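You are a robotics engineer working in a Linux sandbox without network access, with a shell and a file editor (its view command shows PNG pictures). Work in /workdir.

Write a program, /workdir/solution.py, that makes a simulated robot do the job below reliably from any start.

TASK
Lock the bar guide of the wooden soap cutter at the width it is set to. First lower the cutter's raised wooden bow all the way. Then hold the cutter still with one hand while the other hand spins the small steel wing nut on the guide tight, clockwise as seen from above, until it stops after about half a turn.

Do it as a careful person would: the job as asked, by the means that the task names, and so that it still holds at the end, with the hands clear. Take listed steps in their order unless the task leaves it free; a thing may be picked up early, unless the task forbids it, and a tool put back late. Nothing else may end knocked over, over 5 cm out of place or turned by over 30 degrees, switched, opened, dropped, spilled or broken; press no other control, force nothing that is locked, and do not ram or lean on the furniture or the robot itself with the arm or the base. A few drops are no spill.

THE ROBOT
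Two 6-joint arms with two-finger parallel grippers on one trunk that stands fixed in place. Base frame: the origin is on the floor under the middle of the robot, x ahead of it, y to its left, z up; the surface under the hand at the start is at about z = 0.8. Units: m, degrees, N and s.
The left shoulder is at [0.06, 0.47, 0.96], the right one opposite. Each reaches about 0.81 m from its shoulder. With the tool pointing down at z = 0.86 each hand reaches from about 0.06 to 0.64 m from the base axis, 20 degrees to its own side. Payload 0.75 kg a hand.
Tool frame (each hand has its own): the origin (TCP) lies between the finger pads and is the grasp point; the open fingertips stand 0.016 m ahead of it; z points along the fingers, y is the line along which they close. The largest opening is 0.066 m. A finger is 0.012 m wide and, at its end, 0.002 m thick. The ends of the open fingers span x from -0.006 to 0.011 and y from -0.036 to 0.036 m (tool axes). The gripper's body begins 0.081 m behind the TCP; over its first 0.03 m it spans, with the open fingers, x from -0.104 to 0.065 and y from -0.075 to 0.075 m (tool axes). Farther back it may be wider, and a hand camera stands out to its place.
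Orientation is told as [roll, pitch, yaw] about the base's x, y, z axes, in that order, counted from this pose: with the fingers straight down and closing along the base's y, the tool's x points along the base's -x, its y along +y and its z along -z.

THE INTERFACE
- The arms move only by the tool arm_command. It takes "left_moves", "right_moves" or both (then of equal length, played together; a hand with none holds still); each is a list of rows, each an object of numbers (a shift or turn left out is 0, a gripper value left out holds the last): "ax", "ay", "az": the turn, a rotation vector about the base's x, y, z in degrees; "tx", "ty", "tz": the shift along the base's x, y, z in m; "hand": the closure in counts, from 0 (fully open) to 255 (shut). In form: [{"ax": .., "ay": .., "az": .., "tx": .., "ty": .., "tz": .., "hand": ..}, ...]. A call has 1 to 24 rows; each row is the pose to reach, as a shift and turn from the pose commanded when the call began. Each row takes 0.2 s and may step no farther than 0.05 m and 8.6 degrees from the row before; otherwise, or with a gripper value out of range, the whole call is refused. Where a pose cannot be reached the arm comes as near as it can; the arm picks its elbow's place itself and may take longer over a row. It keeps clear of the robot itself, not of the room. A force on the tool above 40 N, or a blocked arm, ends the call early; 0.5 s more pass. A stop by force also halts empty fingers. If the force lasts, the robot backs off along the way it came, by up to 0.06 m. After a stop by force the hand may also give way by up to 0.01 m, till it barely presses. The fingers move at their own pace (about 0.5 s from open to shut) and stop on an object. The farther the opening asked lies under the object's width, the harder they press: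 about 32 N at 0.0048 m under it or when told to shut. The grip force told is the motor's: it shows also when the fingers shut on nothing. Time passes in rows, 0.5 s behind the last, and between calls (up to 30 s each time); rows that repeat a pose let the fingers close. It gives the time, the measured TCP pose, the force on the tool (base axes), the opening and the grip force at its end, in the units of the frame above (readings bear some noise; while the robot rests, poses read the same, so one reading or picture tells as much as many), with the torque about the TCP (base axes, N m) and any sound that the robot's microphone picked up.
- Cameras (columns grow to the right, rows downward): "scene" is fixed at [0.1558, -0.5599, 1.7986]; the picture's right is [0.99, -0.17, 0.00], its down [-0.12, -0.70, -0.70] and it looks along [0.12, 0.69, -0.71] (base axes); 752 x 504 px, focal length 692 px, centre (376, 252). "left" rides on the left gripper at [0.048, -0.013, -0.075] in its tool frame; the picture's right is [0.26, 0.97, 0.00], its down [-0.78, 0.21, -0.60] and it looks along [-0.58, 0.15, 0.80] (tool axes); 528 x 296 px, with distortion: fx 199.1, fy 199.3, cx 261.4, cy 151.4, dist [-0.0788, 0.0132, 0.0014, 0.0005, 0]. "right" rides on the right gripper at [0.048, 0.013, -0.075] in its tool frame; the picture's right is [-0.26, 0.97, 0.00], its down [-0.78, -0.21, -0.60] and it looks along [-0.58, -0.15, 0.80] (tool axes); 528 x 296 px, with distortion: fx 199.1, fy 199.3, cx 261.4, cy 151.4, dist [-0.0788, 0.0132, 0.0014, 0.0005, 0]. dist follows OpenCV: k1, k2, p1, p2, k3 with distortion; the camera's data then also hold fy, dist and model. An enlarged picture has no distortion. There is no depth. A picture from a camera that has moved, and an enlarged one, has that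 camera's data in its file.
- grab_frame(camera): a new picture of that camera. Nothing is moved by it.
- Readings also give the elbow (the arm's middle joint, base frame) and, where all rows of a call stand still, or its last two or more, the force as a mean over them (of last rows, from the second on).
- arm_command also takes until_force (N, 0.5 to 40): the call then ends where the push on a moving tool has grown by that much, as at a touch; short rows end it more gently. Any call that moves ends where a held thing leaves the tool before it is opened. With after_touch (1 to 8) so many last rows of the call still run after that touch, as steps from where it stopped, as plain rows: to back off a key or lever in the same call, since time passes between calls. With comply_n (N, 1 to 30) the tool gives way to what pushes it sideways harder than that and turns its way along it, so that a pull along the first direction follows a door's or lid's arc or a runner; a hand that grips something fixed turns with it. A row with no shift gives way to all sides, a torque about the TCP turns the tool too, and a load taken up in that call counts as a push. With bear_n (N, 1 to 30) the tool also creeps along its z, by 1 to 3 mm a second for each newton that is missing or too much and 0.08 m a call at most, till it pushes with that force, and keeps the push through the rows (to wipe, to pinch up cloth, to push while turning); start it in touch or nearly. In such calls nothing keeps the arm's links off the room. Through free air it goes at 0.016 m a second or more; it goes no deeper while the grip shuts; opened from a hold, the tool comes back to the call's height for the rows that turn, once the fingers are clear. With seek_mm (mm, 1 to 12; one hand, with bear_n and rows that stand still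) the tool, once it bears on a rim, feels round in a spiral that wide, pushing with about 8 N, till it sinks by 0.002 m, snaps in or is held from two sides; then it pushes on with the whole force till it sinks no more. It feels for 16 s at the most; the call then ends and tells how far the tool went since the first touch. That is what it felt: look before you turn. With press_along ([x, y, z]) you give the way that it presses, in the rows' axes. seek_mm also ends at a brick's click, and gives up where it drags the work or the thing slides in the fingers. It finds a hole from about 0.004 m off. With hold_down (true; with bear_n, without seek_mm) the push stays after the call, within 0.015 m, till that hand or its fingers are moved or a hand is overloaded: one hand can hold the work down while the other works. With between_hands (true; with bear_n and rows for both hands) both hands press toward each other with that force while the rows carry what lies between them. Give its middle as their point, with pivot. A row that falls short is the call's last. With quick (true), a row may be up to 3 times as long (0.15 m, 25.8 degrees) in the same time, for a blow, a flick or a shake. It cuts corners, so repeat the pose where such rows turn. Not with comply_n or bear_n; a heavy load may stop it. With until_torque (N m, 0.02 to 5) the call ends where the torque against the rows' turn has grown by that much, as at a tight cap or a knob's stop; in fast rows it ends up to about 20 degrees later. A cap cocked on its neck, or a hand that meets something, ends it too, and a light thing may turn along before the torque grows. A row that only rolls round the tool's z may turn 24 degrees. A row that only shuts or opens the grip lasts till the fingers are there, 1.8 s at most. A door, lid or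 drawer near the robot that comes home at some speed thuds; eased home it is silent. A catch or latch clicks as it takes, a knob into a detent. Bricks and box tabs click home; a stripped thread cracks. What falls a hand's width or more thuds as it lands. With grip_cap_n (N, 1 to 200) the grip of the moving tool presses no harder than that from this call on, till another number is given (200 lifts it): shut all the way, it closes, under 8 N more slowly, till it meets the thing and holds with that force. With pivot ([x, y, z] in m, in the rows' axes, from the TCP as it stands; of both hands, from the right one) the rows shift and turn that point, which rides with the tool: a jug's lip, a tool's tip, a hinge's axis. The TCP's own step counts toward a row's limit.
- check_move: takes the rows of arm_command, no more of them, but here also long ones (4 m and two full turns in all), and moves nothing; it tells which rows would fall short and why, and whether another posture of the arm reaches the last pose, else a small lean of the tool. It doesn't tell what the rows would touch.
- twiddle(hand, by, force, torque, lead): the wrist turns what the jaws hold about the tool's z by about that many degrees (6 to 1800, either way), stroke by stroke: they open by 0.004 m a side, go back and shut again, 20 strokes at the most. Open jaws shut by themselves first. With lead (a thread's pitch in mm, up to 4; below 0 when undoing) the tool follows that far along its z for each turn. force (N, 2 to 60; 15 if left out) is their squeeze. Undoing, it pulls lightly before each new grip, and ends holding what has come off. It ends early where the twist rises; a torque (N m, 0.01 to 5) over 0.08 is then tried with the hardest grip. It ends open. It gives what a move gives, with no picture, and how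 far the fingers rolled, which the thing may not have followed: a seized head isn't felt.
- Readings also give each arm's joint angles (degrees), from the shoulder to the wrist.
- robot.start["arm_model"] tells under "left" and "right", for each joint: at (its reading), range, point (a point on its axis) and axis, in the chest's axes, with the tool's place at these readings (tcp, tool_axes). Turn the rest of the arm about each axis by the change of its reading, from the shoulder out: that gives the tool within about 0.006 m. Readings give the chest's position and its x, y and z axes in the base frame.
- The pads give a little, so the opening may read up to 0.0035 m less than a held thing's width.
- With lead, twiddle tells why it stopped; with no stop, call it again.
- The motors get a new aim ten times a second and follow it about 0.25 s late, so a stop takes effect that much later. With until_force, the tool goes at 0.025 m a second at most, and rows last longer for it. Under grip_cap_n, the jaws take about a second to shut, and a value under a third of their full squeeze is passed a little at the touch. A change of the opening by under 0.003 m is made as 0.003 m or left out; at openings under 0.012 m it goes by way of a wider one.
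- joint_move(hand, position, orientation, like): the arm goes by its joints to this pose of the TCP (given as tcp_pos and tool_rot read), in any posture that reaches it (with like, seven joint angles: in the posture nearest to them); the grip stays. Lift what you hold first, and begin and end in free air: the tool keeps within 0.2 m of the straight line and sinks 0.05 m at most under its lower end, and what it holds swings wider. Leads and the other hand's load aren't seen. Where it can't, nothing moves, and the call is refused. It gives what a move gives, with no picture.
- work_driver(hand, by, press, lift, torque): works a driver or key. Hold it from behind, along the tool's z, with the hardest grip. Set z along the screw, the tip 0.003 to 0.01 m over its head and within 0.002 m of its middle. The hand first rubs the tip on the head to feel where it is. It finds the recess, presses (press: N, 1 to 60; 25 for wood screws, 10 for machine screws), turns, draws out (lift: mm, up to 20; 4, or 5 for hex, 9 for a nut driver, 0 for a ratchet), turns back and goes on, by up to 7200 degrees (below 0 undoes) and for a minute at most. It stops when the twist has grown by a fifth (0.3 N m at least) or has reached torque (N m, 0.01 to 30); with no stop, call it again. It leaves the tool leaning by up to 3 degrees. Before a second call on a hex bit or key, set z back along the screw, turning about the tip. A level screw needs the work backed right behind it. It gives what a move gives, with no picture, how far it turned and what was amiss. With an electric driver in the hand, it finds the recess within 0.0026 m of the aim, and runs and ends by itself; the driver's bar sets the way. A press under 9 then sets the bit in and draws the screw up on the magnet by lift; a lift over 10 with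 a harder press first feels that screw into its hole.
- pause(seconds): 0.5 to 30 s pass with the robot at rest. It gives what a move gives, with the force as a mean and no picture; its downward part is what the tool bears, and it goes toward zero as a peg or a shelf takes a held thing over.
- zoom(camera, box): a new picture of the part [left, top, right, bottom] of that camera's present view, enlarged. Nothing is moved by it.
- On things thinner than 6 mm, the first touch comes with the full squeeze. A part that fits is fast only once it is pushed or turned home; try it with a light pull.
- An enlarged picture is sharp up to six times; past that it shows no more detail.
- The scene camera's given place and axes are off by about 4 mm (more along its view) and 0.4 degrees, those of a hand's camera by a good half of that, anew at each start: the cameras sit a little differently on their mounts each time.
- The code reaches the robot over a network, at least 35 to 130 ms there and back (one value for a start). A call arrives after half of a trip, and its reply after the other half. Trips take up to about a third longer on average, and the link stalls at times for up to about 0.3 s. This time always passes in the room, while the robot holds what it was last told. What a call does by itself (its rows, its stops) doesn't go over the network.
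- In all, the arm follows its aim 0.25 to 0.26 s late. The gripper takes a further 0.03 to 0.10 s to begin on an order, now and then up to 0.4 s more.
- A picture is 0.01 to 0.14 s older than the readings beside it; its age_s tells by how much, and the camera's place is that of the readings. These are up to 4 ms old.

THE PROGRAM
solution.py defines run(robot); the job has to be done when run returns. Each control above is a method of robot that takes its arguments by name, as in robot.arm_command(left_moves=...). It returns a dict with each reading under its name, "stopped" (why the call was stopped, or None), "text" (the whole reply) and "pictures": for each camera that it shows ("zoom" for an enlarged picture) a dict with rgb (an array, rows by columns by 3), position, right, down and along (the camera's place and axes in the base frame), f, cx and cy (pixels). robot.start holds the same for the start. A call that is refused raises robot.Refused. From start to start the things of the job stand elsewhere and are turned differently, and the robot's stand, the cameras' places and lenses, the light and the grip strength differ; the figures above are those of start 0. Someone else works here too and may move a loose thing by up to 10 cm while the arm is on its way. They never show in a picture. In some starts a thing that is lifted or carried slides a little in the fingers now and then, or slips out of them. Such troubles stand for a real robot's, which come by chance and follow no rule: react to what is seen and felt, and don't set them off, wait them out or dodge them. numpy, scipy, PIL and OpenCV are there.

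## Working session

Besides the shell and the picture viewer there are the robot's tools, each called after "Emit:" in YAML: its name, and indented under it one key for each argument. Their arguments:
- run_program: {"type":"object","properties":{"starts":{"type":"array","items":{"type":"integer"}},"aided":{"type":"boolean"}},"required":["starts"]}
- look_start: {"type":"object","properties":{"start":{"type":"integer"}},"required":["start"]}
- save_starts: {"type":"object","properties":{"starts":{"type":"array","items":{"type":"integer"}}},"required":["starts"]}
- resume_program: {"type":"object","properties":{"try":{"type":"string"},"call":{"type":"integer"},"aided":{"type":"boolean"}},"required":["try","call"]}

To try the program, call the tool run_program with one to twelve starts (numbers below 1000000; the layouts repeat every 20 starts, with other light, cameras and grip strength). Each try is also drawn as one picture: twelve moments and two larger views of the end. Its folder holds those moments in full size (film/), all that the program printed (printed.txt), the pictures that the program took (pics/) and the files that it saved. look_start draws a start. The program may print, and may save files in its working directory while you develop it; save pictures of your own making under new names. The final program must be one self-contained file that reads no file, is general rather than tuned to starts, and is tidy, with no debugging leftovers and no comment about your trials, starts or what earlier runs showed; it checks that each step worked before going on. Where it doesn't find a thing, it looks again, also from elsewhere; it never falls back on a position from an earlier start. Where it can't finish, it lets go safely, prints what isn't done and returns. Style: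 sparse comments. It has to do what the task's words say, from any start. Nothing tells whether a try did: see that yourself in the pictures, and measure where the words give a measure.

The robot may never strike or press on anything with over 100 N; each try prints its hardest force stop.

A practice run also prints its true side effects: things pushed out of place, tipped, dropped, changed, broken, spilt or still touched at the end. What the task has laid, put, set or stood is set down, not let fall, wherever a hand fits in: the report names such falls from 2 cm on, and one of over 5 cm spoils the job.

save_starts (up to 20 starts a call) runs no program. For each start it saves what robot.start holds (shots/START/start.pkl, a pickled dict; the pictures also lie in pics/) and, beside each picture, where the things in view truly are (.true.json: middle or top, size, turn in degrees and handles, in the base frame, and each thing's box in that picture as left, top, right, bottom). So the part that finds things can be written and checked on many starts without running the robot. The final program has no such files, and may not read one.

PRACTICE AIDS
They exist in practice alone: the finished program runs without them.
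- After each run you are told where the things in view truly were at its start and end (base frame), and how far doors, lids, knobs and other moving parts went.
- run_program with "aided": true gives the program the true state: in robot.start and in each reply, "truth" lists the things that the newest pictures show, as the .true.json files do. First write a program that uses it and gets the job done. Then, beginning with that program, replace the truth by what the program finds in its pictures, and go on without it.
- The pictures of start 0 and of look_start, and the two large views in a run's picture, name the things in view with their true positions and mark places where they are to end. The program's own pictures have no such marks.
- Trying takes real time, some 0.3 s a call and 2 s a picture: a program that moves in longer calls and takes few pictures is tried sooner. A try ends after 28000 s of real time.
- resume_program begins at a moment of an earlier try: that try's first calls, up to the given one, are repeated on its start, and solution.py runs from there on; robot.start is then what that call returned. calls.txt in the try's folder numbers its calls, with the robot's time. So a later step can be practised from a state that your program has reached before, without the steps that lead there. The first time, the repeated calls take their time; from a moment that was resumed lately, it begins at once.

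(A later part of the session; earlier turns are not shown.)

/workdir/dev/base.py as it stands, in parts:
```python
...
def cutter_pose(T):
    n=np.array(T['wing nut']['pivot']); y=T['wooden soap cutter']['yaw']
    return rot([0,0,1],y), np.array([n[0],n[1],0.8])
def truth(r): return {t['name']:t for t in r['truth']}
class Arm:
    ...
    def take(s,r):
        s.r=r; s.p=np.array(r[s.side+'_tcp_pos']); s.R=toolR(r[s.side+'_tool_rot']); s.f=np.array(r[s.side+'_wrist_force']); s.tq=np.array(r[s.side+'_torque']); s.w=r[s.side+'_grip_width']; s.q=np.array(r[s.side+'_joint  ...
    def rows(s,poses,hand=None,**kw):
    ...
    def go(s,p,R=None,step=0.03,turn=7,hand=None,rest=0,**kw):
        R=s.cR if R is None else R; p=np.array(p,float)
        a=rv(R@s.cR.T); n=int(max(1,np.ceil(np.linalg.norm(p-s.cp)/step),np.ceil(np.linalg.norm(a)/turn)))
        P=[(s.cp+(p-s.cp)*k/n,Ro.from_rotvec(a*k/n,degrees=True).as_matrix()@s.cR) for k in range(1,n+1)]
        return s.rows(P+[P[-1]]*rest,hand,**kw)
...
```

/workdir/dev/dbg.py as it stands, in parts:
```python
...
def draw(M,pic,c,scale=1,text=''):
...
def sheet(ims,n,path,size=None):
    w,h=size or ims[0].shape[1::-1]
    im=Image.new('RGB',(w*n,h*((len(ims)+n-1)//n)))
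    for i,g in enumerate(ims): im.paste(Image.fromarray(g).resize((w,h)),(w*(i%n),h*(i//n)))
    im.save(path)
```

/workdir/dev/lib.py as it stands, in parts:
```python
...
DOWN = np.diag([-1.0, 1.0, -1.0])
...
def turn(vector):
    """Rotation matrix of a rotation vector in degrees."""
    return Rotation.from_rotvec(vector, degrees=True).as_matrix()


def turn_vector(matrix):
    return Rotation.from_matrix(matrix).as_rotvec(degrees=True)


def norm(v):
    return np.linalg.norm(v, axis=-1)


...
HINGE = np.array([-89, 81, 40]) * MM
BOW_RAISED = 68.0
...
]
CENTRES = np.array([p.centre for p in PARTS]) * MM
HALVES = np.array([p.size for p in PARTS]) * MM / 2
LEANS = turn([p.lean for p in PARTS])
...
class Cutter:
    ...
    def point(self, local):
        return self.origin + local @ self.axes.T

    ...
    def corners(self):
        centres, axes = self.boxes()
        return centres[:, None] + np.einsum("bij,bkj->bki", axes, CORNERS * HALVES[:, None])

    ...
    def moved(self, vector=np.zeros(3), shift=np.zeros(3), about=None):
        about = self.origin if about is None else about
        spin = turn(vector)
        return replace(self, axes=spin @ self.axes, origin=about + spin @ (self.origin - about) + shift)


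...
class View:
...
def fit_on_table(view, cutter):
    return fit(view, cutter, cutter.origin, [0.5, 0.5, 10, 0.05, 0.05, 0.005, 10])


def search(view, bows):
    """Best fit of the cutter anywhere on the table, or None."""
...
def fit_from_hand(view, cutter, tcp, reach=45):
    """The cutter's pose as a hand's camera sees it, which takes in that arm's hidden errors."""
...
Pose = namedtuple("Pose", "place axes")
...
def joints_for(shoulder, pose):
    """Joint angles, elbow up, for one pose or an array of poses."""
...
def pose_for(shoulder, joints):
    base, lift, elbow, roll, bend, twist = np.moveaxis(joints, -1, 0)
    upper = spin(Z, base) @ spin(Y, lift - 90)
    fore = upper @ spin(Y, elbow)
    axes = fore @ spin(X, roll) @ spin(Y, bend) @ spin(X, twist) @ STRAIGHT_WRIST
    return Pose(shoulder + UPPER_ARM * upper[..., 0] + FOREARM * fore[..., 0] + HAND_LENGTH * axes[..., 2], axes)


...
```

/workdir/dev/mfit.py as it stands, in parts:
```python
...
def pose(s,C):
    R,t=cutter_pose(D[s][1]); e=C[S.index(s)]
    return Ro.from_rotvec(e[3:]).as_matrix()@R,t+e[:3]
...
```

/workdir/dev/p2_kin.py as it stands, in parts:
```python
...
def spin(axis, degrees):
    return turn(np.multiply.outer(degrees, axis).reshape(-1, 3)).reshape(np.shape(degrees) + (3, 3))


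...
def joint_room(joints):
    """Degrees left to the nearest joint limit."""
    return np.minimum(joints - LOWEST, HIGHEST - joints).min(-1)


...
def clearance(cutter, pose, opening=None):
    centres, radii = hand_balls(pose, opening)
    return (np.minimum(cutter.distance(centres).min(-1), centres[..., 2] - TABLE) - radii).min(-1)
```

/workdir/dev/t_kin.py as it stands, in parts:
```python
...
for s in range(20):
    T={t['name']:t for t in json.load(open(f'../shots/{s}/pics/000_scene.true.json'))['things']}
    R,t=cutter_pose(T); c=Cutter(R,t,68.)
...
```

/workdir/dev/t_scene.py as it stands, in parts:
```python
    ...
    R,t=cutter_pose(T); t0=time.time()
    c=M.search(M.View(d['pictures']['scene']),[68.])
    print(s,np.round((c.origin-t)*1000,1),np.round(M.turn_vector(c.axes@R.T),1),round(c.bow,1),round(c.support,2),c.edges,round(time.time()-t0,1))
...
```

View /workdir/start0/pics/000_scene.png

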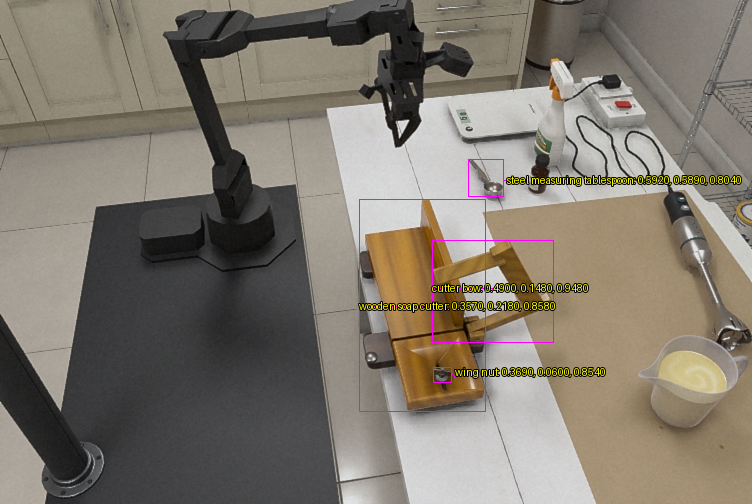

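```bash
cd /workdir/dev; cat > t_starts.py <<'E'
import pickle,numpy as np
np.set_printoptions(precision=3,suppress=True,linewidth=170)
for s in list(range(0,20))+[25,47]:
    d=pickle.load(open(f'../shots/{s}/start.pkl','rb'))
    print(s,d['left_tcp_pos'],d['left_tool_rot'],d['right_tcp_pos'],d['right_tool_rot'])
E
python t_starts.py; cat ../shots/0/pics/000_scene.true.json | head -c 2500
cat > ../solution.py <<'E'
import sys; sys.path.insert(0,'/workdir/dev')
from lib import *
import base, time
np.set_printoptions(precision=2,suppress=True,linewidth=170)
def run(robot):
    A=base.Arm(robot,'right'); A.cR=DOWN.copy()
    SH=np.array([.06,-.47,.96])
    def rep(tag):
        qc=joints_for(SH,Pose(A.cp,A.cR)); qm=joints_for(SH,Pose(A.p,A.R))
        print(tag,'t',A.r['time'],'dp',(A.p-A.cp)*1000,'dq',qm-qc,'f',A.f,'tq',A.tq)
    t=time.time()
    r=robot.joint_move(hand='right',position=[0.3,-0.4,1.1],orientation=[0,0,0]); print(r['text'][:600]); A.take(r); A.cp=np.array([0.3,-0.4,1.1]); rep('jm')
    b=np.array([.15,.45,.7,.4,.3,.4])
    def dither(amps,hold=2):
        q=joints_for(SH,Pose(A.cp,A.cR)); P=[pose_for(SH,q+b*a) for a in amps for _ in range(hold)]+[Pose(A.cp,A.cR)]
        r=A.rows([(p.place,p.axes) for p in P]); return r
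    for p in ([0.38,-0.1,0.96],[0.3,-0.3,0.88]):
        p=np.array(p)
        for d in ([0,0,.04],[0,0,-.03],[.03,.03,0],[-.03,-.03,0]):
            r=A.go(p+d); A.go(p); rep('from %s'%d)
            if d[2]>0:
                print(list(r['pictures']))
                r=robot.pause(seconds=10); A.take(r); rep('  10 s')
            dither([1.8,-1.6,1.4,-1.2,1.0,-.8,.6,-.4]); rep('  dither')
        A.go(p+[0,0,.04]); A.go(p); dither([2,-1.8,1.6,-1.45,1.3,-1.15,1.0,-.85,.7,-.55,.4],1); rep('  fast dither')
        r=robot.pause(seconds=10); A.take(r); rep('  10 s')
    print(r['text'])
E
```

```text
0 [0.3468, 0.3648, 1.1275] [0.2, 0.5, 0.0] [0.3004, -0.4702, 1.1584] [-0.1, 0.3, -0.2]
1 [0.2658, 0.1168, 1.1493] [0.5, 0.3, 0.0] [0.2733, -0.098, 1.1257] [-0.7, 0.4, 0.0]
2 [0.2595, 0.129, 1.1269] [0.5, 0.4, -0.1] [0.2734, -0.0974, 1.1266] [-0.6, 0.3, 0.0]
3 [0.3489, 0.3148, 1.1274] [0.3, 0.4, -0.1] [0.3005, -0.4699, 1.1584] [0.0, 0.4, 0.1]
4 [0.2776, 0.086, 1.1256] [0.8, 0.4, 0.0] [0.2974, -0.1924, 1.1534] [-0.5, 0.4, 0.1]
5 [0.3973, 0.4698, 1.1245] [0.0, 0.6, 0.1] [0.2958, -0.1952, 1.1275] [-0.4, 0.3, 0.1]
6 [0.2939, 0.3789, 1.1279] [0.2, 0.4, -0.1] [0.3005, -0.4698, 1.1588] [0.1, 0.2, -0.1]
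7 [0.3045, 0.1823, 1.1272] [0.5, 0.3, 0.0] [0.276, -0.0896, 1.1254] [-0.7, 0.4, 0.1]
8 [0.3136, 0.2773, 1.1275] [0.3, 0.4, -0.1] [0.3005, -0.4702, 1.1579] [-0.1, 0.5, 0.2]
9 [0.2676, 0.1116, 1.1265] [0.5, 0.5, -0.2] [0.2699, -0.1062, 1.1265] [-0.6, 0.4, 0.1]
10 [0.2636, 0.1218, 1.1273] [0.5, 0.3, 0.0] [0.2709, -0.1044, 1.1259] [-0.7, 0.4, 0.0]
11 [0.315, 0.2761, 1.1686] [0.3, 0.4, -0.1] [0.2824, -0.0684, 1.1258] [-0.6, 0.3, 0.0]
12 [0.2945, 0.1977, 1.1271] [0.5, 0.3, 0.0] [0.2862, -0.0501, 1.1252] [-0.7, 0.3, 0.0]
13 [0.3144, 0.4034, 1.1702] [0.2, 0.4, 0.1] [0.3006, -0.4704, 1.1584] [-0.1, 0.4, 0.1]
14 [0.2884, 0.2052, 1.153] [0.4, 0.3, -0.1] [0.3003, -0.4695, 1.1581] [0.0, 0.4, -0.1]
15 [0.2713, 0.1038, 1.1261] [0.6, 0.3, 0.0] [0.2707, -0.1046, 1.126] [-0.7, 0.3, 0.0]
16 [0.2856, 0.0542, 1.1251] [0.7, 0.4, -0.1] [0.2934, -0.1987, 1.1275] [-0.4, 0.4, 0.1]
17 [0.2956, 0.1957, 1.1266] [0.5, 0.4, -0.1] [0.3003, -0.4699, 1.1586] [0.0, 0.3, -0.1]
18 [0.2732, 0.0982, 1.1265] [0.5, 0.3, -0.1] [0.265, -0.1173, 1.1268] [-0.5, 0.3, 0.1]
19 [0.2855, 0.0527, 1.1259] [0.6, 0.4, -0.2] [0.3061, -0.1785, 1.1276] [-0.3, 0.3, 0.1]
25 [0.2813, 0.0747, 1.1259] [0.6, 0.4, -0.1] [0.3089, -0.1728, 1.1274] [-0.4, 0.2, -0.1]
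47 [0.2609, 0.1276, 1.1269] [0.5, 0.2, 0.0] [0.2746, -0.0932, 1.1254] [-0.7, 0.5, 0.1]
{"time_s": 0.0, "things": [{"name": "cutter bow", "centre": [0.49, 0.148, 0.948], "handles": [[0.483, 0.141, 1.02]], "moves": "turns", "axis": [-0.02, 1.0, 0.0], "pivot": [0.448, 0.15, 0.84], "now": 68.0, "shut_open": [0.0, 68.0], "box": [432, 240, 553, 342]}, {"name": "wooden soap cutter", "centre": [0.357, 0.218, 0.858], "size": [0.393, 0.211, 0.116], "yaw": -89.0, "tilt": 0, "foot_top_z": [0.8, 0.916], "box": [359, 199, 485, 411]}, {"name": "wing nut", "centre": [0.369, 0.06, 0.854], "handles": [[0.369, 0.06, 0.86]], "moves": "turns", "axis": [0.0, 0.0, 1.0], "pivot": [0.369, 0.06, 0.846], "now": 180.0, "shut_open": [0.0, 360.0], "box": [433, 367, 451, 382]}, {"name": "silicone loaf mould", "centre": [0.598, -0.513, 0.835], "size": [0.18, 0.072, 0.07], "yaw": -89.0, "tilt": 0, "foot_top_z": [0.8, 0.87]}, {"name": "steel measuring tablespoon", "centre": [0.592, 0.589, 0.804], "size": [0.15, 0.042, 0.02], "yaw": -82.0, "tilt": 8, "foot_top_z": [0.783, 0.824], "box": [468, 159, 503, 196]}]}
```

Emit:
run_program:
  starts: [0]
  aided: true

```text
start 0: the program ran to its end; ended at 107 s after 35 calls; force stops 0; side effects: none; picture: runs/007_start0/film.png
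truly, at the start (base frame, m): cutter bow middle [0.49, 0.148, 0.948], turned to 68.0 degrees (shut 0.0, open 68.0); wooden soap cutter middle [0.357, 0.218, 0.858], turned -89.0 degrees; wing nut middle [0.369, 0.06, 0.854], turned to 180.0 degrees (shut 0.0, open 360.0); silicone loaf mould middle [0.598, -0.513, 0.835], turned -89.0 degrees; steel measuring tablespoon middle [0.592, 0.589, 0.804], turned -82.0 degrees
truly, at the end (base frame, m): cutter bow middle [0.49, 0.148, 0.948], turned to 68.0 degrees (shut 0.0, open 68.0); wooden soap cutter middle [0.357, 0.218, 0.858], turned -89.0 degrees; wing nut middle [0.369, 0.06, 0.854], turned to 180.0 degrees (shut 0.0, open 360.0); silicone loaf mould middle [0.598, -0.513, 0.835], turned -89.0 degrees; glass measuring cup middle [0.707, -0.33, 0.839], turned -15.0 degrees; silicone loaf mould middle [0.69, -0.501, 0.835], turned -87.0 degrees; steel measuring tablespoon middle [0.592, 0.589, 0.804], turned -82.0 degrees
truly, parts that move: cutter bow turns from 0 (shut) to 68 (open) degrees: 68 at the start, 68 to 68 on the way, 68 at the end; wing nut turns from 0 (shut) to 360 (open) degrees: 180 at the start, 180 to 180 on the way, 180 at the end
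[ 0.17 -0.29 -0.05]
  dither t 38.5 dp [ -1.8   0.1 -12.1] dq [ 0.21  1.16  0.42 -0.11 -0.23  0.12] f [-6.8 -7.5 -3.5] tq [ 0.19 -0.24 -0.02]
  fast dither t 43.6 dp [ -0.2  -1.  -10.3] dq [-0.04  1.2   0.01 -0.04  0.21 -0.05] f [0.  0.3 0.3] tq [ 0.18 -0.24  0.  ]
  10 s t 54.2 dp [ -0.4  -1.3 -10. ] dq [-0.05  1.22 -0.07 -0.03  0.42 -0.06] f [-1.  -2.9 -1.5] tq [ 0.16 -0.18  0.01]
from [0, 0, 0.04] t 57.5 dp [-0.4 -0.9  0.5] dq [-0.08 -0.12  0.03 -0.03  0.23 -0.26] f [2.1 1.  6.5] tq [-0.19  0.23  0.06]
[]
  10 s t 68.3 dp [-2.  -1.4 -2.3] dq [ 0.05  0.13  0.39 -0.09 -0.11 -0.09] f [-1.1 -1.2  4.1] tq [-0.14  0.14  0.04]
  dither t 72.3 dp [-2.5 -1.7 -4.5] dq [ 0.01  0.58  0.38 -0.   -0.09  0.11] f [5.  1.7 0.5] tq [0.01 0.01 0.02]
from [0, 0, -0.03] t 74.5 dp [ -5.6  -4.2 -10.4] dq [-0.03  1.5   0.69 -0.02  0.03  0.07] f [  0.4  -1.  -11.7] tq [ 0.21 -0.31 -0.01]
  dither t 78.6 dp [-3.7 -2.9 -6.6] dq [ 0.01  0.82  0.59 -0.1  -0.13 -0.04] f [-1.8 -1.2 -5.2] tq [ 0.19 -0.23  0.05]
from [0.03, 0.03, 0] t 80.7 dp [ -0.3   0.3 -10. ] dq [ 0.14  2.31 -0.46 -0.11 -0.07  0.19] f [ 9.9  8.3 -2.2] tq [-0.21  0.35 -0.03]
  dither t 84.7 dp [-3.5 -2.6 -7.4] dq [-0.05  1.07  0.47  0.05 -0.1  -0.09] f [ 1.   1.3 -5.9] tq [ 0.25 -0.31  0.02]
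from [-0.03, -0.03, 0] t 86.8 dp [-4.1 -3.2 -2. ] dq [-0.09 -0.36  0.92  0.08 -0.12 -0.25] f [-8.2 -7.8 -1.5] tq [ 0.23 -0.28  0.06]
  dither t 90.8 dp [-2.1 -2.1 -3.2] dq [-0.05  0.38  0.31 -0.08  0.09 -0.11] f [-3.9 -5.1 -2. ] tq [ 0.23 -0.29  0.  ]
  fast dither t 96.0 dp [-2.6 -1.4 -2.7] dq [0.06 0.28 0.31 0.03 0.13 0.04] f [-1.2 -1.1  0.1] tq [-0.01 -0.14  0.06]
  10 s t 106.6 dp [-2.4 -1.3 -2.6] dq [ 0.01  0.35  0.2   0.1   0.25 -0.05] f [-1.  -0.5 -0.9] tq [ 0.02 -0.09  0.05]
time: 106.6
left_tcp_pos: [0.3464, 0.3648, 1.1279]
left_tool_rot: [0.3, 0.3, 0.0]
left_wrist_force: [-0.5, 0.1, 0.1]
left_mean force: [0.07, 0.0, 0.03]
left_torque: [0.04, 0.02, 0.0]
left_grip_width: 0.0659
left_grasp_force: 0.1
left_joint angles: [20.3, -8.7, 0.0, 86.8, -0.2, 102.4, 20.1]
left_elbow: [0.072, 0.465, 1.266]
right_tcp_pos: [0.2976, -0.3013, 0.8774]
right_tool_rot: [-0.4, 0.7, 0.0]
right_wrist_force: [-1.0, -0.5, -0.9]
right_mean force: [-1.48, -0.66, -0.42]
right_torque: [0.02, -0.09, 0.05]
right_grip_width: 0.0659
right_grasp_force: 0.1
right_joint angles: [35.3, -0.5, 0.0, 128.2, 0.1, 53.1, 35.2]
right_elbow: [0.106, -0.437, 1.261]
chest position: [0.0001, -0.0002, 0.96]
chest axes: [[1.0, 0.0, 0.0], [0.0, 1.0, 0.0], [0.0, 0.0, 1.0]]
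```

```bash
cd /workdir; cat runs/007_start0/printed.txt | head -50
```

```text
time: 1.1
left_tcp_pos: [0.3469, 0.3651, 1.1275]
left_tool_rot: [0.3, 0.4, 0.0]
left_wrist_force: [2.2, 1.1, 1.2]
left_torque: [-0.05, 0.05, -0.06]
left_grip_width: 0.0659
left_grasp_force: 0.0
left_joint angles: [20.1, -8.6, 0.0, 86.7, -0.1, 102.5, 20.1]
left_elbow: [0.0731, 0.465, 1.2658]
right_tcp_pos: [0.302, -0.4006, 1.0965]
right_tool_rot: [-0.4, 0.9, -0.2]
right_wrist_force: [7.8, 1.9, 7.8]
right_torque: [-0.01, 0.36, 0.03]
right_grip_width: 0.0659
right_grasp_force: 0.2
right_joint angles: [16.1, -19.3, 0.0, 102.9, -0.1, 97.4, 16.2]
right_elbow: [0.0189, -0.4821, 1.2631]
chest position
jm t 1.1 dp [ 2.  -0.6 -3.5] dq [-0.15  0.88 -0.07 -0.13  0.16  0.03] f [7.8 1.9 7.8] tq [-0.01  0.36  0.03]
from [0, 0, 0.04] t 5.1 dp [ 0.1 -1.2 -1.1] dq [-0.11  0.17 -0.07  0.03  0.32 -0.02] f [2.7 3.  5.9] tq [-0.24  0.24  0.01]
[]
  10 s t 15.8 dp [ 0.  -1.9 -4.9] dq [-0.17  0.37  0.34  0.05 -0.   -0.08] f [-2.2 -1.9  2.7] tq [-0.14  0.14  0.03]
  dither t 19.9 dp [ -1.3  -1.4 -11.3] dq [-0.03  0.79  0.88  0.08 -0.54 -0.04] f [ 0.1  0.  -0.8] tq [ 0.12 -0.02 -0.03]
from [0, 0, -0.03] t 22.0 dp [ -1.9  -2.1 -15.3] dq [-0.02  1.22  0.96  0.06 -0.41 -0.04] f [-7.4 -9.4 -5.6] tq [ 0.24 -0.29  0.  ]
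  dither t 26.1 dp [ -1.   -1.5 -14. ] dq [-0.04  1.29  0.59  0.04 -0.25 -0.16] f [0.6 0.8 0.1] tq [ 0.07 -0.02  0.  ]
from [0.03, 0.03, 0] t 28.1 dp [ -1.2  -0.1 -21.8] dq [ 0.08  2.58 -0.03  0.04  0.15 -0.26] f [15.9 17.2  1.1] tq [-0.25  0.22  0.01]
  dither t 32.3 dp [ -1.8   0.6 -18.9] dq [0.19 2.18 0.06 0.03 0.03 0.26] f [ 4.6  7.  -2.7] tq [ 0.12 -0.24  0.  ]
from [-0.03, -0.03, 0] t 34.4 dp [-3.  -1.5 -7.6] dq [ 0.15  0.26  1.05 -0.   -0.38  0.25] f [-12.2 -13.8  -5. ] tq [ 0.17 -0.29 -0.05]
  dither t 38.5 dp [ -1.8   0.1 -12.1] dq [ 0.21  1.16  0.42 -0.11 -0.23  0.12] f [-6.8 -7.5 -3.5] tq [ 0.19 -0.24 -0.02]
  fast dither t 43.6 dp [ -0.2  -1.  -10.3] dq [-0.04  1.2   0.01 -0.04  0.21 -0.05] f [0.  0.3 0.3] tq [ 0.18 -0.24  0.  ]
  10 s t 54.2 dp [ -0.4  -1.3 -10. ] dq [-0.05  1.22 -0.07 -0.03  0.42 -0.06] f [-1.  -2.9 -1.5] tq [ 0.16 -0.18  0.01]
from [0, 0, 0.04] t 57.5 dp [-0.4 -0.9  0.5] dq [-0.08 -0.12  0.03 -0.03  0.23 -0.26] f [2.1 1.  6.5] tq [-0.19  0.23  0.06]
[]
  10 s t 68.3 dp [-2.  -1.4 -2.3] dq [ 0.05  0.13  0.39 -0.09 -0.11 -0.09] f [-1.1 -1.2  4.1] tq [-0.14  0.14  0.04]
  dither t 72.3 dp [-2.5 -1.7 -4.5] dq [ 0.01  0.58  0.38 -0.   -0.09  0.11] f [5.  1.7 0.5] tq [0.01 0.01 0.02]
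from [0, 0, -0.03] t 74.5 dp [ -5.6  -4.2 -10.4] dq [-0.03  1.5   0.69 -0.02  0.03  0.07] f [  0.4  -1.  -11.7] tq [ 0.21 -0.31 -0.01]
  dither t 78.6 dp [-3.7 -2.9 -6.6] dq [ 0.01  0.82  0.59 -0.1  -0.13 -0.04] f [-1.8 -1.2 -5.2] tq [ 0.19 -0.23  0.05]
from [0.03, 0.03, 0] t 80.7 dp [ -0.3   0.3 -10. ] dq [ 0.14  2.31 -0.46 -0.11 -0.07  0.19] f [ 9.9  8.3 -2.2] tq [-0.21  0.35 -0.03]
  dither t 84.7 dp [-3.5 -2.6 -7.4] dq [-0.05  1.07  0.47  0.05 -0.1  -0.09] f [ 1.   1.3 -5.9] tq [ 0.25 -0.31  0.02]
from [-0.03, -0.03, 0] t 86.8 dp [-4.1 -3.2 -2. ] dq [-0.09 -0.36  0.92  0.08 -0.12 -0.25] f [-8.2 -7.8 -1.5] tq [ 0.23 -0.28  0.06]
  dither t 90.8 dp [-2.1 -2.1 -3.2] dq [-0.05  0.38  0.31 -0.08  0.09 -0.11] f [-3.9 -5.1 -2. ] tq [ 0.23 -0.29  0.  ]
  fast dither t 96.0 dp [-2.6 -1.4 -2.7] dq [0.06 0.28 0.31 0.03 0.13 0.04] f [-1.2 -1.1  0.1] tq [-0.01 -0.14  0.06]
  10 s t 106.6 dp [-2.4 -1.3 -2.6] dq [ 0.01  0.35  0.2   0.1   0.25 -0.05] f [-1.  -0.5 -0.9] tq [ 0.02 -0.09  0.05]
time: 106.6
left_tcp_pos: [0.3464, 0.3648, 1.1279]
left_tool_rot: [0.3, 0.3, 0.0]
left_wrist_force: [-0.5, 0.1, 0.1]
left_mean force: [0.07, 0.0, 0.03]
left_torque: [0.04, 0.02, 0.0]
left_grip_width: 0.0659
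```

```bash
cd /workdir/dev; python - <<'E'
import pickle
d=pickle.load(open('../shots/7/start.pkl','rb'))
m=d['arm_model']
print(type(m), m.keys())
for k,v in m['right'].items(): print(k, v)
E
cat > p3_arm.py <<'E'


# ---------------------------------------------------------------- moving

OPEN = 0.066
PLAY = np.array([0.2, 0.55, -0.7, 0.4, 0.35, 0.4])


class Unfinished(Exception):
    pass


def between(start, end, share):
    return Pose(start.place + share * (end.place - start.place),
                turn(share * turn_vector(end.axes @ start.axes.T)) @ start.axes)


def backed_off(pose, distance):
    return Pose(pose.place - distance * pose.axes[..., 2], pose.axes)


def unstack(poses):
    return [Pose(*pair) for pair in zip(*poses)]


class Arm:
    """One arm: its readings, and its aim, which is the pose last commanded."""

    def __init__(self, robot, side):
        self.robot, self.side = robot, side
        model = robot.start["arm_model"][side]
        self.shoulder = np.array(robot.start["chest position"]) + model["joints"][1]["point"]
        self.read(robot.start)
        self.aim = self.pose

    def read(self, reply):
        angles = reply[self.side + "_tool_rot"]
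        self.pose = Pose(np.array(reply[self.side + "_tcp_pos"]),
                         Rotation.from_euler("xyz", angles, degrees=True).as_matrix() @ DOWN)
        self.opening = reply[self.side + "_grip_width"]
        self.squeeze = reply[self.side + "_grasp_force"]
        self.force = np.array(reply[self.side + "_wrist_force"])
        self.torque = np.array(reply[self.side + "_torque"])
        self.reply = reply

    def joints(self, pose=None):
        return joints_for(self.shoulder, self.aim if pose is None else pose)

    def play(self, poses, opening=None, step=0.03, swing=7.0, **options):
        """Go through the poses; tells why the arm stopped early, if it did."""
        path = []
        for start, end in zip([self.aim] + poses, poses):
            count = int(1 + max(norm(end.place - start.place) / step, norm(turn_vector(end.axes @ start.axes.T)) / swing))
            path += [between(start, end, (k + 1) / count) for k in range(count)]
        for first in range(0, len(path), 24):
            rows = [dict(zip(("tx", "ty", "tz", "ax", "ay", "az"),
                             map(float, [*(p.place - self.aim.place), *turn_vector(p.axes @ self.aim.axes.T)])))
                    for p in path[first:first + 24]]
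            if opening is not None:
                rows[0]["hand"] = round(255 * (1 - opening / OPEN))
            self.read(self.robot.arm_command(**{self.side + "_moves": rows}, **options))
            if self.reply["stopped"]:
                self.aim = self.pose
                return self.reply["stopped"]
            self.aim = path[first:first + 24][-1]
        return None

    def anchor(self, pose):
        """Move by the joints, which makes the aim known exactly."""
        angles = Rotation.from_matrix(pose.axes @ DOWN).as_euler("xyz", degrees=True)
        self.read(self.robot.joint_move(hand=self.side, position=pose.place.tolist(), orientation=angles.tolist()))
        self.aim = pose

    def grip(self, opening, **options):
        return self.play([self.aim], opening, **options)

    def aim_for(self, pose):
        """The aim that takes the tool to this pose if it trails as it does now."""
        return Pose(pose.place + self.aim.place - self.pose.place, self.aim.axes @ self.pose.axes.T @ pose.axes)

    def settled(self, aim):
        """A fading wiggle about the aim, which frees the joints from their friction."""
        sizes = np.linspace(2, 0.4, 11) * (-1) ** np.arange(11)
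        return [aim] + unstack(pose_for(self.shoulder, self.joints(aim) + sizes[:, None] * PLAY)) + [aim]

    def view(self):
        return View(self.robot.grab_frame(camera=self.side)["pictures"][self.side])
E
```

```text
<class 'dict'> dict_keys(['left', 'right'])
at [60.42, 20.08, 0.0, 49.67, 0.06, 111.09, 60.29]
range [[-175.0, 175.0], [-104.0, 70.0], [0.0, 0.0], [2.0, 178.0], [-175.0, 175.0], [-105.0, 126.0], [-175.0, 175.0]]
point [[0.06, -0.47, -0.0481], [0.06, -0.47, 0.0], [0.06, -0.47, 0.0], [0.1385, -0.3318, 0.2613], [0.2311, -0.1686, 0.3305], [0.2774, -0.087, 0.3651], [0.2766, -0.0883, 0.2604]]
axis [[0.0, 0.0, 1.0], [-0.8696, 0.4937, 0.0], [0.0, 0.0, 0.0], [-0.8696, 0.4937, 0.0], [0.4632, 0.8159, 0.3461], [-0.8698, 0.4934, 0.0009], [-0.0081, -0.0124, -0.9999]]
slides [False, False, False, False, False, False, False]
tcp [0.2759, -0.0895, 0.1654]
tool_axes [[-1.0, -0.0017, 0.0073], [-0.0018, 0.9999, -0.0124], [-0.0073, -0.0124, -0.9999]]
```

```bash
cd /workdir/dev; sed -i 's/model\["joints"\]\[1\]\["point"\]/model["point"][1]/' p3_arm.py
sed -i 's/^LOWEST = .*/LOWEST = np.array([-110, -60, 30, -120, 20, -172])/; s/^HIGHEST = .*/HIGHEST = np.array([110, 76, 155, 120, 123, 172])/' p2_kin.py
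cat > p4_plan.py <<'E'


# ---------------------------------------------------------------- planning

def grid(*axes):
    return np.array(np.meshgrid(*axes, indexing="ij"), float).reshape(len(axes), -1).T


def bow_pose(cutter, hold, bow):
    """The tool on the bow's beam. A hold: place along the beam, roll, and pitch and lean when up and when down."""
    along, roll, *tilts = np.moveaxis(hold, -1, 0)
    share = bow / BOW_RAISED
    pitch, lean = share * np.array(tilts[:2]) + (1 - share) * np.array(tilts[2:])
    on_beam = CENTRES[BEAM] + np.multiply.outer(along, LEANS[BEAM, :, 1])
    return Pose(cutter.point(HINGE + (on_beam - HINGE) @ turn(-bow * X).T),
                cutter.axes @ spin(X, pitch) @ spin(Y, lean) @ spin(Z, roll) @ DOWN)


def plan_bow(arm, cutter):
    """Merit and hold of the best way for this arm to bring the bow down."""
    pitches, leans = np.arange(-60, 61, 15), (-30, -20, -10, 0, 10, 20, 30)
    holds = grid((-0.045, -0.015, 0.015), (-90, 90), pitches, leans, pitches, leans)
    bows = np.linspace(cutter.bow, 0, 4)
    poses = [bow_pose(cutter, holds, bow) for bow in bows]
    poses.append(backed_off(poses[0], 0.07))
    joints = np.stack([arm.joints(pose) for pose in poses], 1)
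    room = joint_room(joints).min(1) - 180 * (np.ptp(joints[..., 5], axis=1) > 180)
    slip = holds[:, [2, 4]] + [BOW_RAISED, 0]
    merit = (np.minimum(room, 25) - 0.05 * np.abs(slip).sum(1) - 0.03 * np.ptp(slip, axis=1)
             - 0.008 * np.square(holds[:, [3, 5]]).sum(1) - 0.1 * np.abs(holds[:, [3, 5]]).sum(1) - 40 * holds[:, 0])
    order = np.argsort(-merit)
    for best in np.array_split(order[room[order] > 0][:3000], 20):
        gaps = [clearance(replace(cutter, bow=bow), bow_pose(cutter, holds[best], bow)) for bow in bows]
        free = best[np.min(gaps, 0) > 0.015]
        if len(free):
            return merit[free[0]], holds[free[0]]
    return -np.inf, None
E
python - <<'E'
s=open('p1_vision.py').read()
s=s.replace('CENTRES = np.array([p.centre','BEAM = 8\nCENTRES = np.array([p.centre')
open('p1_vision.py','w').write(s)
E
cat > mk.sh <<'E'
cd /workdir/dev; cat p1_vision.py p2_kin.py p3_arm.py p4_plan.py $(ls p5_job.py 2>/dev/null) > lib.py
E
sh mk.sh
cat > t_plan.py <<'E'
from lib import *
import pickle,json,time,types
from base import cutter_pose
np.set_printoptions(precision=3,suppress=True,linewidth=170)
def load(s):
    T={t['name']:t for t in json.load(open(f'../shots/{s}/pics/000_scene.true.json'))['things']}
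    R,t=cutter_pose(T); rb=types.SimpleNamespace(start=pickle.load(open(f'../shots/{s}/start.pkl','rb')))
    return Cutter(R,t,68.),[Arm(rb,k) for k in ('left','right')]
if __name__=='__main__':
  for s in range(20):
    c,arms=load(s); t=time.time()
    P=[plan_bow(a,c) for a in arms]; i=int(np.argmax([p[0] for p in P])); m,h=P[i]
    room=[round(float(joint_room(arms[i].joints(bow_pose(c,h,b))))) for b in (68,34,0)] if h is not None else None
    print(s,c.origin[:2],round(np.degrees(np.arctan2(c.axes[1,0],c.axes[0,0]))),arms[i].side,round(m,1),h,room,round(P[1-i][0],1),round(time.time()-t,1))
E
python t_plan.py
```

```text
0 [0.369 0.06 ] -89 left 19.0 [ -0.045 -90.     30.      0.      0.      0.   ] [35, 42, 45] -inf 0.3
1 [0.46  0.083] 85 left 17.5 [  0.015  90.    -45.      0.    -30.     10.   ] [33, 36, 24] 14.3 0.3
2 [0.511 0.089] 89 left 11.8 [  0.015  90.    -60.      0.    -30.     20.   ] [33, 28, 21] 7.9 0.3
3 [0.373 0.092] -90 left 19.0 [ -0.045 -90.     30.      0.      0.      0.   ] [39, 41, 41] -inf 0.2
4 [ 0.455 -0.111] -93 right 0.1 [ -0.045 -90.     45.     20.     15.      0.   ] [13, 14, 14] -inf 0.2
5 [ 0.309 -0.134] -105 right 17.2 [ -0.045 -90.     30.     10.      0.      0.   ] [33, 30, 34] -9.3 0.3
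6 [0.374 0.109] -92 left 19.0 [-0.045 90.    30.     0.     0.     0.   ] [37, 48, 49] -inf 0.2
7 [ 0.386 -0.03 ] -86 left 13.8 [ -0.045  90.     30.    -20.      0.      0.   ] [28, 26, 28] -6.4 0.2
8 [0.338 0.146] 87 left 21.4 [ -0.045  90.    -15.      0.    -15.      0.   ] [34, 38, 32] 5.7 0.2
9 [0.399 0.077] 86 left 16.1 [ -0.015 -90.    -30.      0.    -15.     20.   ] [32, 31, 25] 16.0 0.2
10 [ 0.311 -0.042] -104 left 13.8 [ -0.045  90.     30.    -20.      0.      0.   ] [28, 32, 37] 9.1 0.2
11 [0.409 0.16 ] 82 left 21.5 [ -0.045  90.    -45.      0.    -15.     10.   ] [32, 35, 29] 0.3 0.2
12 [ 0.391 -0.008] -89 left 13.8 [ -0.045 -90.     30.    -20.      0.      0.   ] [27, 30, 33] -13.3 0.2
13 [0.377 0.278] 80 left 23.8 [ -0.045 -90.    -30.      0.      0.      0.   ] [40, 45, 43] -inf 0.2
14 [0.35  0.041] -94 left 19.0 [ -0.045 -90.     30.      0.      0.      0.   ] [32, 41, 43] -17.2 0.2
15 [0.365 0.052] 102 right 20.2 [  0.015 -90.    -30.      0.    -15.      0.   ] [31, 43, 27] 9.4 0.2
16 [ 0.377 -0.168] -87 right 17.2 [-0.045 90.    30.    10.     0.     0.   ] [27, 32, 40] -11.4 0.2
17 [0.427 0.159] 89 left 20.8 [ -0.015  90.    -45.      0.    -15.     10.   ] [33, 37, 31] 3.1 0.2
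18 [ 0.322 -0.056] -95 left 13.8 [ -0.045  90.     30.    -20.      0.      0.   ] [28, 29, 31] 11.7 0.2
19 [0.414 0.014] 81 right 21.0 [ -0.045  90.    -45.      0.    -15.    -10.   ] [30, 37, 29] 10.5 0.2
```

```bash
cd /workdir/dev; cat >> p4_plan.py <<'E'


def route(arm, cutter, goal):
    """Poses from the arm's aim to the goal, by its joints, and arched as far as the cutter needs."""
    shares = np.linspace(0, 1, 25)[1:, None]
    start, end = arm.joints(), arm.joints(goal)
    straight = pose_for(arm.shoulder, start + shares * (end - start))
    best = None
    for arch in (0, 0.03, 0.06, 0.1, 0.14):
        path = Pose(straight.place + arch * np.sin(np.pi * shares) ** 0.7 * Z, straight.axes)
        if best is not None and joint_room(arm.joints(path)).min() < 0:
            break
        gaps = clearance(cutter, path, arm.opening)
        best = path
        if gaps.min() > min(0.05, gaps[0] - 0.002, gaps[-1] - 0.002):
            break
    return unstack(best)[1::2]
E
cat > p5_job.py <<'E'


# ---------------------------------------------------------------- the job

class Moved(Exception):
    pass


def log(*a):
    print(*a)


def keep(tag, view, cutter):
    pass


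class Job:
    def __init__(self, robot):
        self.robot = robot
        self.arms = [Arm(robot, side) for side in ("left", "right")]
        self.cutter = None

    def park_pose(self, arm, out=0.28, side=0.42):
        return Pose(np.array([out, np.copysign(side, arm.shoulder[1]), 1.15]), DOWN)

    def park(self, arm):
        goal = self.park_pose(arm)
        arm.play(route(arm, self.cutter, goal) if self.cutter else [goal], OPEN, step=0.04, swing=8)
        arm.anchor(goal)

    def look(self):
        """Find the cutter with the scene camera; tells whether it has moved."""
        view = View(self.robot.grab_frame(camera="scene")["pictures"]["scene"])
        old = self.cutter
        fits = [search(view, (BOW_RAISED, 0) if old is None else {BOW_RAISED if old.bow > 30 else 0, 0})]
        if old is not None:
            fits.append(fit_on_table(view, old))
        new = max(filter(None, fits), key=lambda c: c.edges * c.support)
        keep("scene", view, new)
        self.cutter = new
        return old is not None and norm(new.corners()[0] - old.corners()[0]).max() > 0.015

    def see(self, arm, guess):
        view = arm.view()
        seen = fit_from_hand(view, guess, arm.pose.place)
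        keep(arm.side, view, seen)
        return seen

    def lower_bow(self):
        (merit, hold), arm = max(((plan_bow(arm, self.cutter), arm) for arm in self.arms), key=lambda p: p[0][0])
        log("bow plan", arm.side, merit, hold)
        seen, bow = self.cutter, self.cutter.bow
        grasp = bow_pose(seen, hold, bow)
        hover = next(d for d in np.arange(0.05, 0.2, 0.01) if clearance(seen, backed_off(grasp, d), 0) > 0.03)
        arm.play(route(arm, seen, backed_off(grasp, hover)), step=0.04, swing=8)
        for distance in (hover, hover / 2, 0, 0):
            seen = self.see(arm, seen)
            goal = backed_off(bow_pose(seen, hold, bow), distance)
            log("approach", distance, (goal.place - arm.pose.place) * 1000, turn_vector(goal.axes @ arm.pose.axes.T))
            arm.play([arm.aim_for(goal)], step=0.015)
        self.state(arm, "at bow")
        arm.play([arm.aim] * 6, 0, grip_cap_n=4)
        self.state(arm, "gripped")
        start, first = arm.pose, bow_pose(self.cutter, hold, bow)
        for high, low in zip(*(np.linspace(bow, -4, 7)[k:] for k in (0, 1))):
            arc = [bow_pose(self.cutter, hold, b) for b in np.linspace(high, low, 5)[1:]]
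            arc = [Pose(p.place + start.place - first.place, p.axes @ first.axes.T @ start.axes) for p in arc]
            now = arm.aim_for(arc[0])
            arm.play([arm.aim_for(p) for p in arc])
            log("arc", low, (arm.pose.place - arc[-1].place) * 1000)
            self.state(arm, "arc")
        arm.play([arm.aim] * 2, OPEN, grip_cap_n=200)
        arm.play([backed_off(arm.aim, 0.08)])
        self.cutter = replace(self.cutter, bow=0.0)
        self.see(arm, replace(seen, bow=0.0))
        self.park(arm)
        self.look()

    def state(self, arm, tag):
        pass


def run(robot):
    job = Job(robot)
    for arm in job.arms:
        job.park(arm)
    job.look()
    job.lower_bow()
E
sh mk.sh
cat > hooks.py <<'E'
# development hooks: logs against the truth, keeps pictures
import numpy as np, pickle, lib, dbg, base
np.set_printoptions(precision=2,suppress=True,linewidth=190)
kept=[]; raw=[]
def install(robot):
    kept.clear(); raw.clear()
    V=lib.View; init=V.__init__
    if not getattr(V,'hooked',0):
        def hooked(self,picture): init(self,picture); self.picture=picture
        V.__init__=hooked; V.hooked=1
    def keep(tag,view,c):
        raw.append((tag,view.picture,c)); kept.append(dbg.draw(lib,view.picture,c,1,f'{len(kept)} {tag}'))
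        if c is not None: print(f'  [{len(kept)-1}] {tag} o',c.origin*1000,'rot',lib.turn_vector(c.axes),f'bow {c.bow:.1f} s {c.support:.2f} n {c.edges}')
    lib.keep=keep
    def state(self,arm,tag):
        t=''
        if 'truth' in robot.start:
            r=robot.grab_frame(camera='scene'); T=base.truth(r); r=robot.grab_frame(camera=arm.side); T={**base.truth(r),**T}
            t=' '.join(f"{k[:8]} {v.get('now',v.get('yaw'))} {v['centre'] if 'soap' in k else ''}" for k,v in T.items() if 'cutter' in k or 'nut' in k)
            raw.append(('state '+tag,r['pictures'][arm.side],None)); kept.append(dbg.draw(lib,r['pictures'][arm.side],None,1,f'{len(kept)} {tag}'))
        print(tag,'t',arm.reply['time'],'f',arm.force,'tq',arm.torque,'w %.1f g %.1f'%(arm.opening*1000,arm.squeeze),arm.reply['stopped'] or '',t,[l for l in arm.reply['text'].split('\n') if 'sound' in l or 'heard' in l] or '')
    lib.Job.state=state
def save():
    if kept: dbg.sheet(kept,4,'fits.png',(528,296))
    pickle.dump(raw,open('raw.pkl','wb'))
E
cat > ../solution.py <<'E'
import sys; sys.path.insert(0,'/workdir/dev')
import lib, hooks
def run(robot):
    hooks.install(robot)
    try: lib.run(robot)
    finally: hooks.save()
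E
```

```text
(no output)
```

Emit:
run_program:
  starts: [0,9]
  aided: true

```text
start 0: the program ran to its end; ended at 44 s after 43 calls; force stops 0; side effects: soap cutter was pushed out of place; picture: runs/008_start0/film.png
truly, at the start (base frame, m): cutter bow middle [0.49, 0.148, 0.948], turned to 68.0 degrees (shut 0.0, open 68.0); wooden soap cutter middle [0.357, 0.218, 0.858], turned -89.0 degrees; wing nut middle [0.369, 0.06, 0.854], turned to 180.0 degrees (shut 0.0, open 360.0); silicone loaf mould middle [0.598, -0.513, 0.835], turned -89.0 degrees; steel measuring tablespoon middle [0.592, 0.589, 0.804], turned -82.0 degrees
truly, at the end (base frame, m): cutter bow middle [0.394, 0.227, 0.955], turned to 40.7 degrees (shut 0.0, open 68.0); wooden soap cutter middle [0.314, 0.296, 0.858], turned -87.0 degrees; wing nut middle [0.33, 0.138, 0.854], turned to 180.0 degrees (shut 0.0, open 360.0)
truly, parts that move: cutter bow turns from 0 (shut) to 68 (open) degrees: 68 at the start, 26.4 to 68 on the way, 40.7 at the end; wing nut turns from 0 (shut) to 360 (open) degrees: 180 at the start, 180 to 180 on the way, 180 at the end; mixing disc turns from 0 (shut) to 360 (open) degrees: 0 at the start, 0 to 0 on the way, 0 at the end
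  [0] scene o [372.1   61.97 802.  ] rot [  0.32  -0.24 -88.99] bow 68.2 s 0.91 n 393
bow plan left 18.96 [ -0.04 -90.    30.     0.     0.     0.  ]
  [1] left o [360.83  58.91 805.26] rot [ -1.98  -0.21 -89.36] bow 68.5 s 0.65 n 193
approach 0.1 [-3.5   3.32  2.97] [-2.19  0.71 -0.8 ]
  [2] left o [361.69  58.85 806.07] rot [ -2.08  -0.3  -89.33] bow 68.4 s 0.65 n 191
approach 0.05 [ 22.95   6.21 -28.25] [-1.33 -0.96  0.48]
  [3] left o [362.49  59.41 805.51] rot [ -1.46  -0.43 -89.28] bow 68.3 s 0.68 n 223
approach 0 [ 25.37  -4.56 -51.44] [1.14 0.22 0.15]
  [4] left o [362.85  60.58 806.56] rot [ -2.    -0.39 -89.32] bow 68.2 s 0.70 n 186
approach 0 [ 2.24  0.04 -8.58] [0.71 1.18 0.06]
at bow t 17.1 f [-15.9  13.2  -6.1] tq [-0.24 -0.3  -0.18] w 65.9 g 0.1  cutter b 68.0  wooden s -89.0 [0.357, 0.218, 0.858] wing nut 180.0  
gripped t 22.3 f [-3.6 -0.9  0.5] tq [0.01 0.16 0.13] w 22.1 g 5.4  cutter b 67.6  wooden s -89.0 [0.357, 0.22, 0.858] wing nut 180.0  
arc 56.17284309340555 [  6.01   0.81 -14.89]
arc t 24.5 f [ 18.6 -19.3   1.5] tq [0.31 0.09 0.07] w 20.7 g 2.8  cutter b 60.5  wooden s -89.0 [0.357, 0.22, 0.858] wing nut 180.0  
arc 44.13827447472444 [ 0.4  -0.28 -8.78]
arc t 26.5 f [ 15.  -14.1  -2.3] tq [-0.37 -0.54 -0.24] w 22.0 g 4.1  cutter b 58.2  wooden s -93.0 [0.337, 0.224, 0.86] wing nut 180.0  
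arc 32.10370585604333 [ 1.25 -0.19  5.24]
arc t 28.2 f [ 17.7 -18.5  -3.9] tq [-0.4  -0.45 -0.3 ] w 22.8 g 6.6  cutter b 58.6  wooden s -96.0 [0.319, 0.227, 0.862] wing nut 180.0  
arc 20.06913723736222 [0.77 5.44 5.05]
arc t 29.9 f [ 17.1 -14.3   0.3] tq [ 0.2   0.06 -0.12] w 24.4 g 4.6  cutter b 45.3  wooden s -97.0 [0.317, 0.228, 0.858] wing nut 180.0  
arc 8.034568618681114 [ 1.02  1.89 14.02]
arc t 31.7 f [11.4 -6.7  8.8] tq [ 0.25  0.01 -0.3 ] w 24.4 g 4.3  cutter b 37.6  wooden s -96.0 [0.314, 0.222, 0.858] wing nut 180.0  
arc -4.0 [ -8.78 -10.95  21.38]
arc t 33.9 f [-3.2 -3.3 21.5] tq [ 0.66 -0.91 -0.11] w 25.3 g 4.2  cutter b 26.5  wooden s -88.0 [0.317, 0.21, 0.858] wing nut 180.0  
  [13] left o [322.61  49.74 804.39] rot [-10.01   7.3  -87.1 ] bow 0.4 s 0.59 n 98
  [14] scene o [333.88 142.04 799.44] rot [  0.14   0.16 -87.1 ] bow 10.1 s 0.59 n 239

start 9: the program ran to its end; ended at 48 s after 43 calls; force stops 0; side effects: none; picture: runs/008_start9/film.png
truly, at the start (base frame, m): cutter bow middle [0.27, 0.0, 0.948], turned to 68.0 degrees (shut 0.0, open 68.0); wooden soap cutter middle [0.395, -0.082, 0.858], turned 86.0 degrees; wing nut middle [0.399, 0.077, 0.854], turned to 180.0 degrees (shut 0.0, open 360.0)
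truly, at the end (base frame, m): cutter bow middle [0.367, -0.024, 0.946], turned to 23.4 degrees (shut 0.0, open 68.0); wooden soap cutter middle [0.401, -0.101, 0.858], turned 83.0 degrees; wing nut middle [0.411, 0.057, 0.854], turned to 180.0 degrees (shut 0.0, open 360.0)
truly, parts that move: cutter bow turns from 0 (shut) to 68 (open) degrees: 68 at the start, 23.4 to 68 on the way, 23.4 at the end; wing nut turns from 0 (shut) to 360 (open) degrees: 180 at the start, 180 to 180 on the way, 180 at the end
.49] rot [-0.42  0.01 86.22] bow 67.8 s 0.92 n 386
bow plan right 15.384899721498078 [  0.01  90.   -45.     0.   -30.     0.  ]
  [1] right o [391.37  72.41 795.19] rot [-0.16 -2.43 83.81] bow 65.9 s 0.66 n 197
approach 0.07 [-24.52   6.   -13.96] [ 1.72 -2.02 -1.53]
  [2] right o [398.78  69.2  797.77] rot [ 0.33 -1.02 83.64] bow 66.8 s 0.73 n 188
approach 0.035 [ 36.03  -4.11 -13.94] [-0.09  1.17 -1.1 ]
  [3] right o [398.43  70.49 798.23] rot [ 0.95 -0.65 83.66] bow 67.8 s 0.72 n 208
approach 0 [ 28.59  -2.34 -25.08] [-0.24  1.24  0.24]
  [4] right o [399.17  71.32 798.33] rot [ 0.88 -0.63 83.62] bow 67.6 s 0.73 n 182
approach 0 [ 0.39  1.04 -0.2 ] [ 0.02 -0.14 -0.1 ]
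at bow t 19.1 f [-1.9 -1.7  3.2] tq [-0.14 -0.08 -0.22] w 66.1 g 0.1  cutter b 68.0  wooden s 86.0 [0.395, -0.082, 0.858] wing nut 180.0  
gripped t 24.6 f [-1.8 -3.9  1.8] tq [0.04 0.18 0.01] w 18.2 g 2.6  cutter b 68.0  wooden s 86.0 [0.395, -0.082, 0.858] wing nut 180.0  
arc 55.847382217873125 [-2.67 -0.28 -9.94]
arc t 27.2 f [ -1.2 -11.3   0.9] tq [ 0.27 -0.12  0.2 ] w 15.4 g 2.5 stopped in row 4 (right hand): the held thing left the tool; the commanded pose is now the measured one cutter b 64.7  wooden s 86.0 [0.396, -0.082, 0.858] wing nut 180.0  
arc 43.8779057742985 [-4.19 -0.01 -9.68]
arc t 29.6 f [ -2.5 -14.3  -4.1] tq [ 0.22 -0.11  0.17] w 13.6 g 2.4 stopped in row 4 (right hand): the held thing left the tool; the commanded pose is now the measured one cutter b 58.0  wooden s 86.0 [0.396, -0.082, 0.858] wing nut 180.0  
arc 31.908429330723877 [-4.85  0.14 -1.62]
arc t 31.9 f [ -7.3 -19.1  -5.3] tq [ 0.24 -0.07  0.22] w 13.3 g 2.6  cutter b 49.6  wooden s 86.0 [0.396, -0.082, 0.858] wing nut 180.0  
arc 19.93895288714925 [0.12 0.59 4.37]
arc t 34.2 f [ -9.7 -23.1   1.2] tq [ 0.23 -0.2   0.23] w 12.9 g 2.0  cutter b 40.1  wooden s 86.0 [0.396, -0.082, 0.858] wing nut 180.0  
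arc 7.969476443574621 [-5.45  0.67  4.63]
arc t 36.5 f [1.7 3.  0.6] tq [-0.1   0.12  0.11] w 10.5 g 20.4 stopped in row 4 (right hand): the held thing left the tool; the commanded pose is now the measured one cutter b 34.6  wooden s 86.0 [0.396, -0.082, 0.858] wing nut 180.0  
arc -4.0 [-4.49  0.71  7.63]
arc t 38.3 f [-11.6 -19.    0.1] tq [-0.33  0.03 -0.08] w 10.9 g 2.5  cutter b 24.1  wooden s 86.0 [0.396, -0.082, 0.858] wing nut 180.0  
  [13] right o [397.42  77.36 798.55] rot [ 0.93  0.26 83.84] bow -0.1 s 0.56 n 129
  [14] scene o [420.6   51.02 803.54] rot [-0.37  0.03 83.68] bow 23.9 s 0.87 n 360
```

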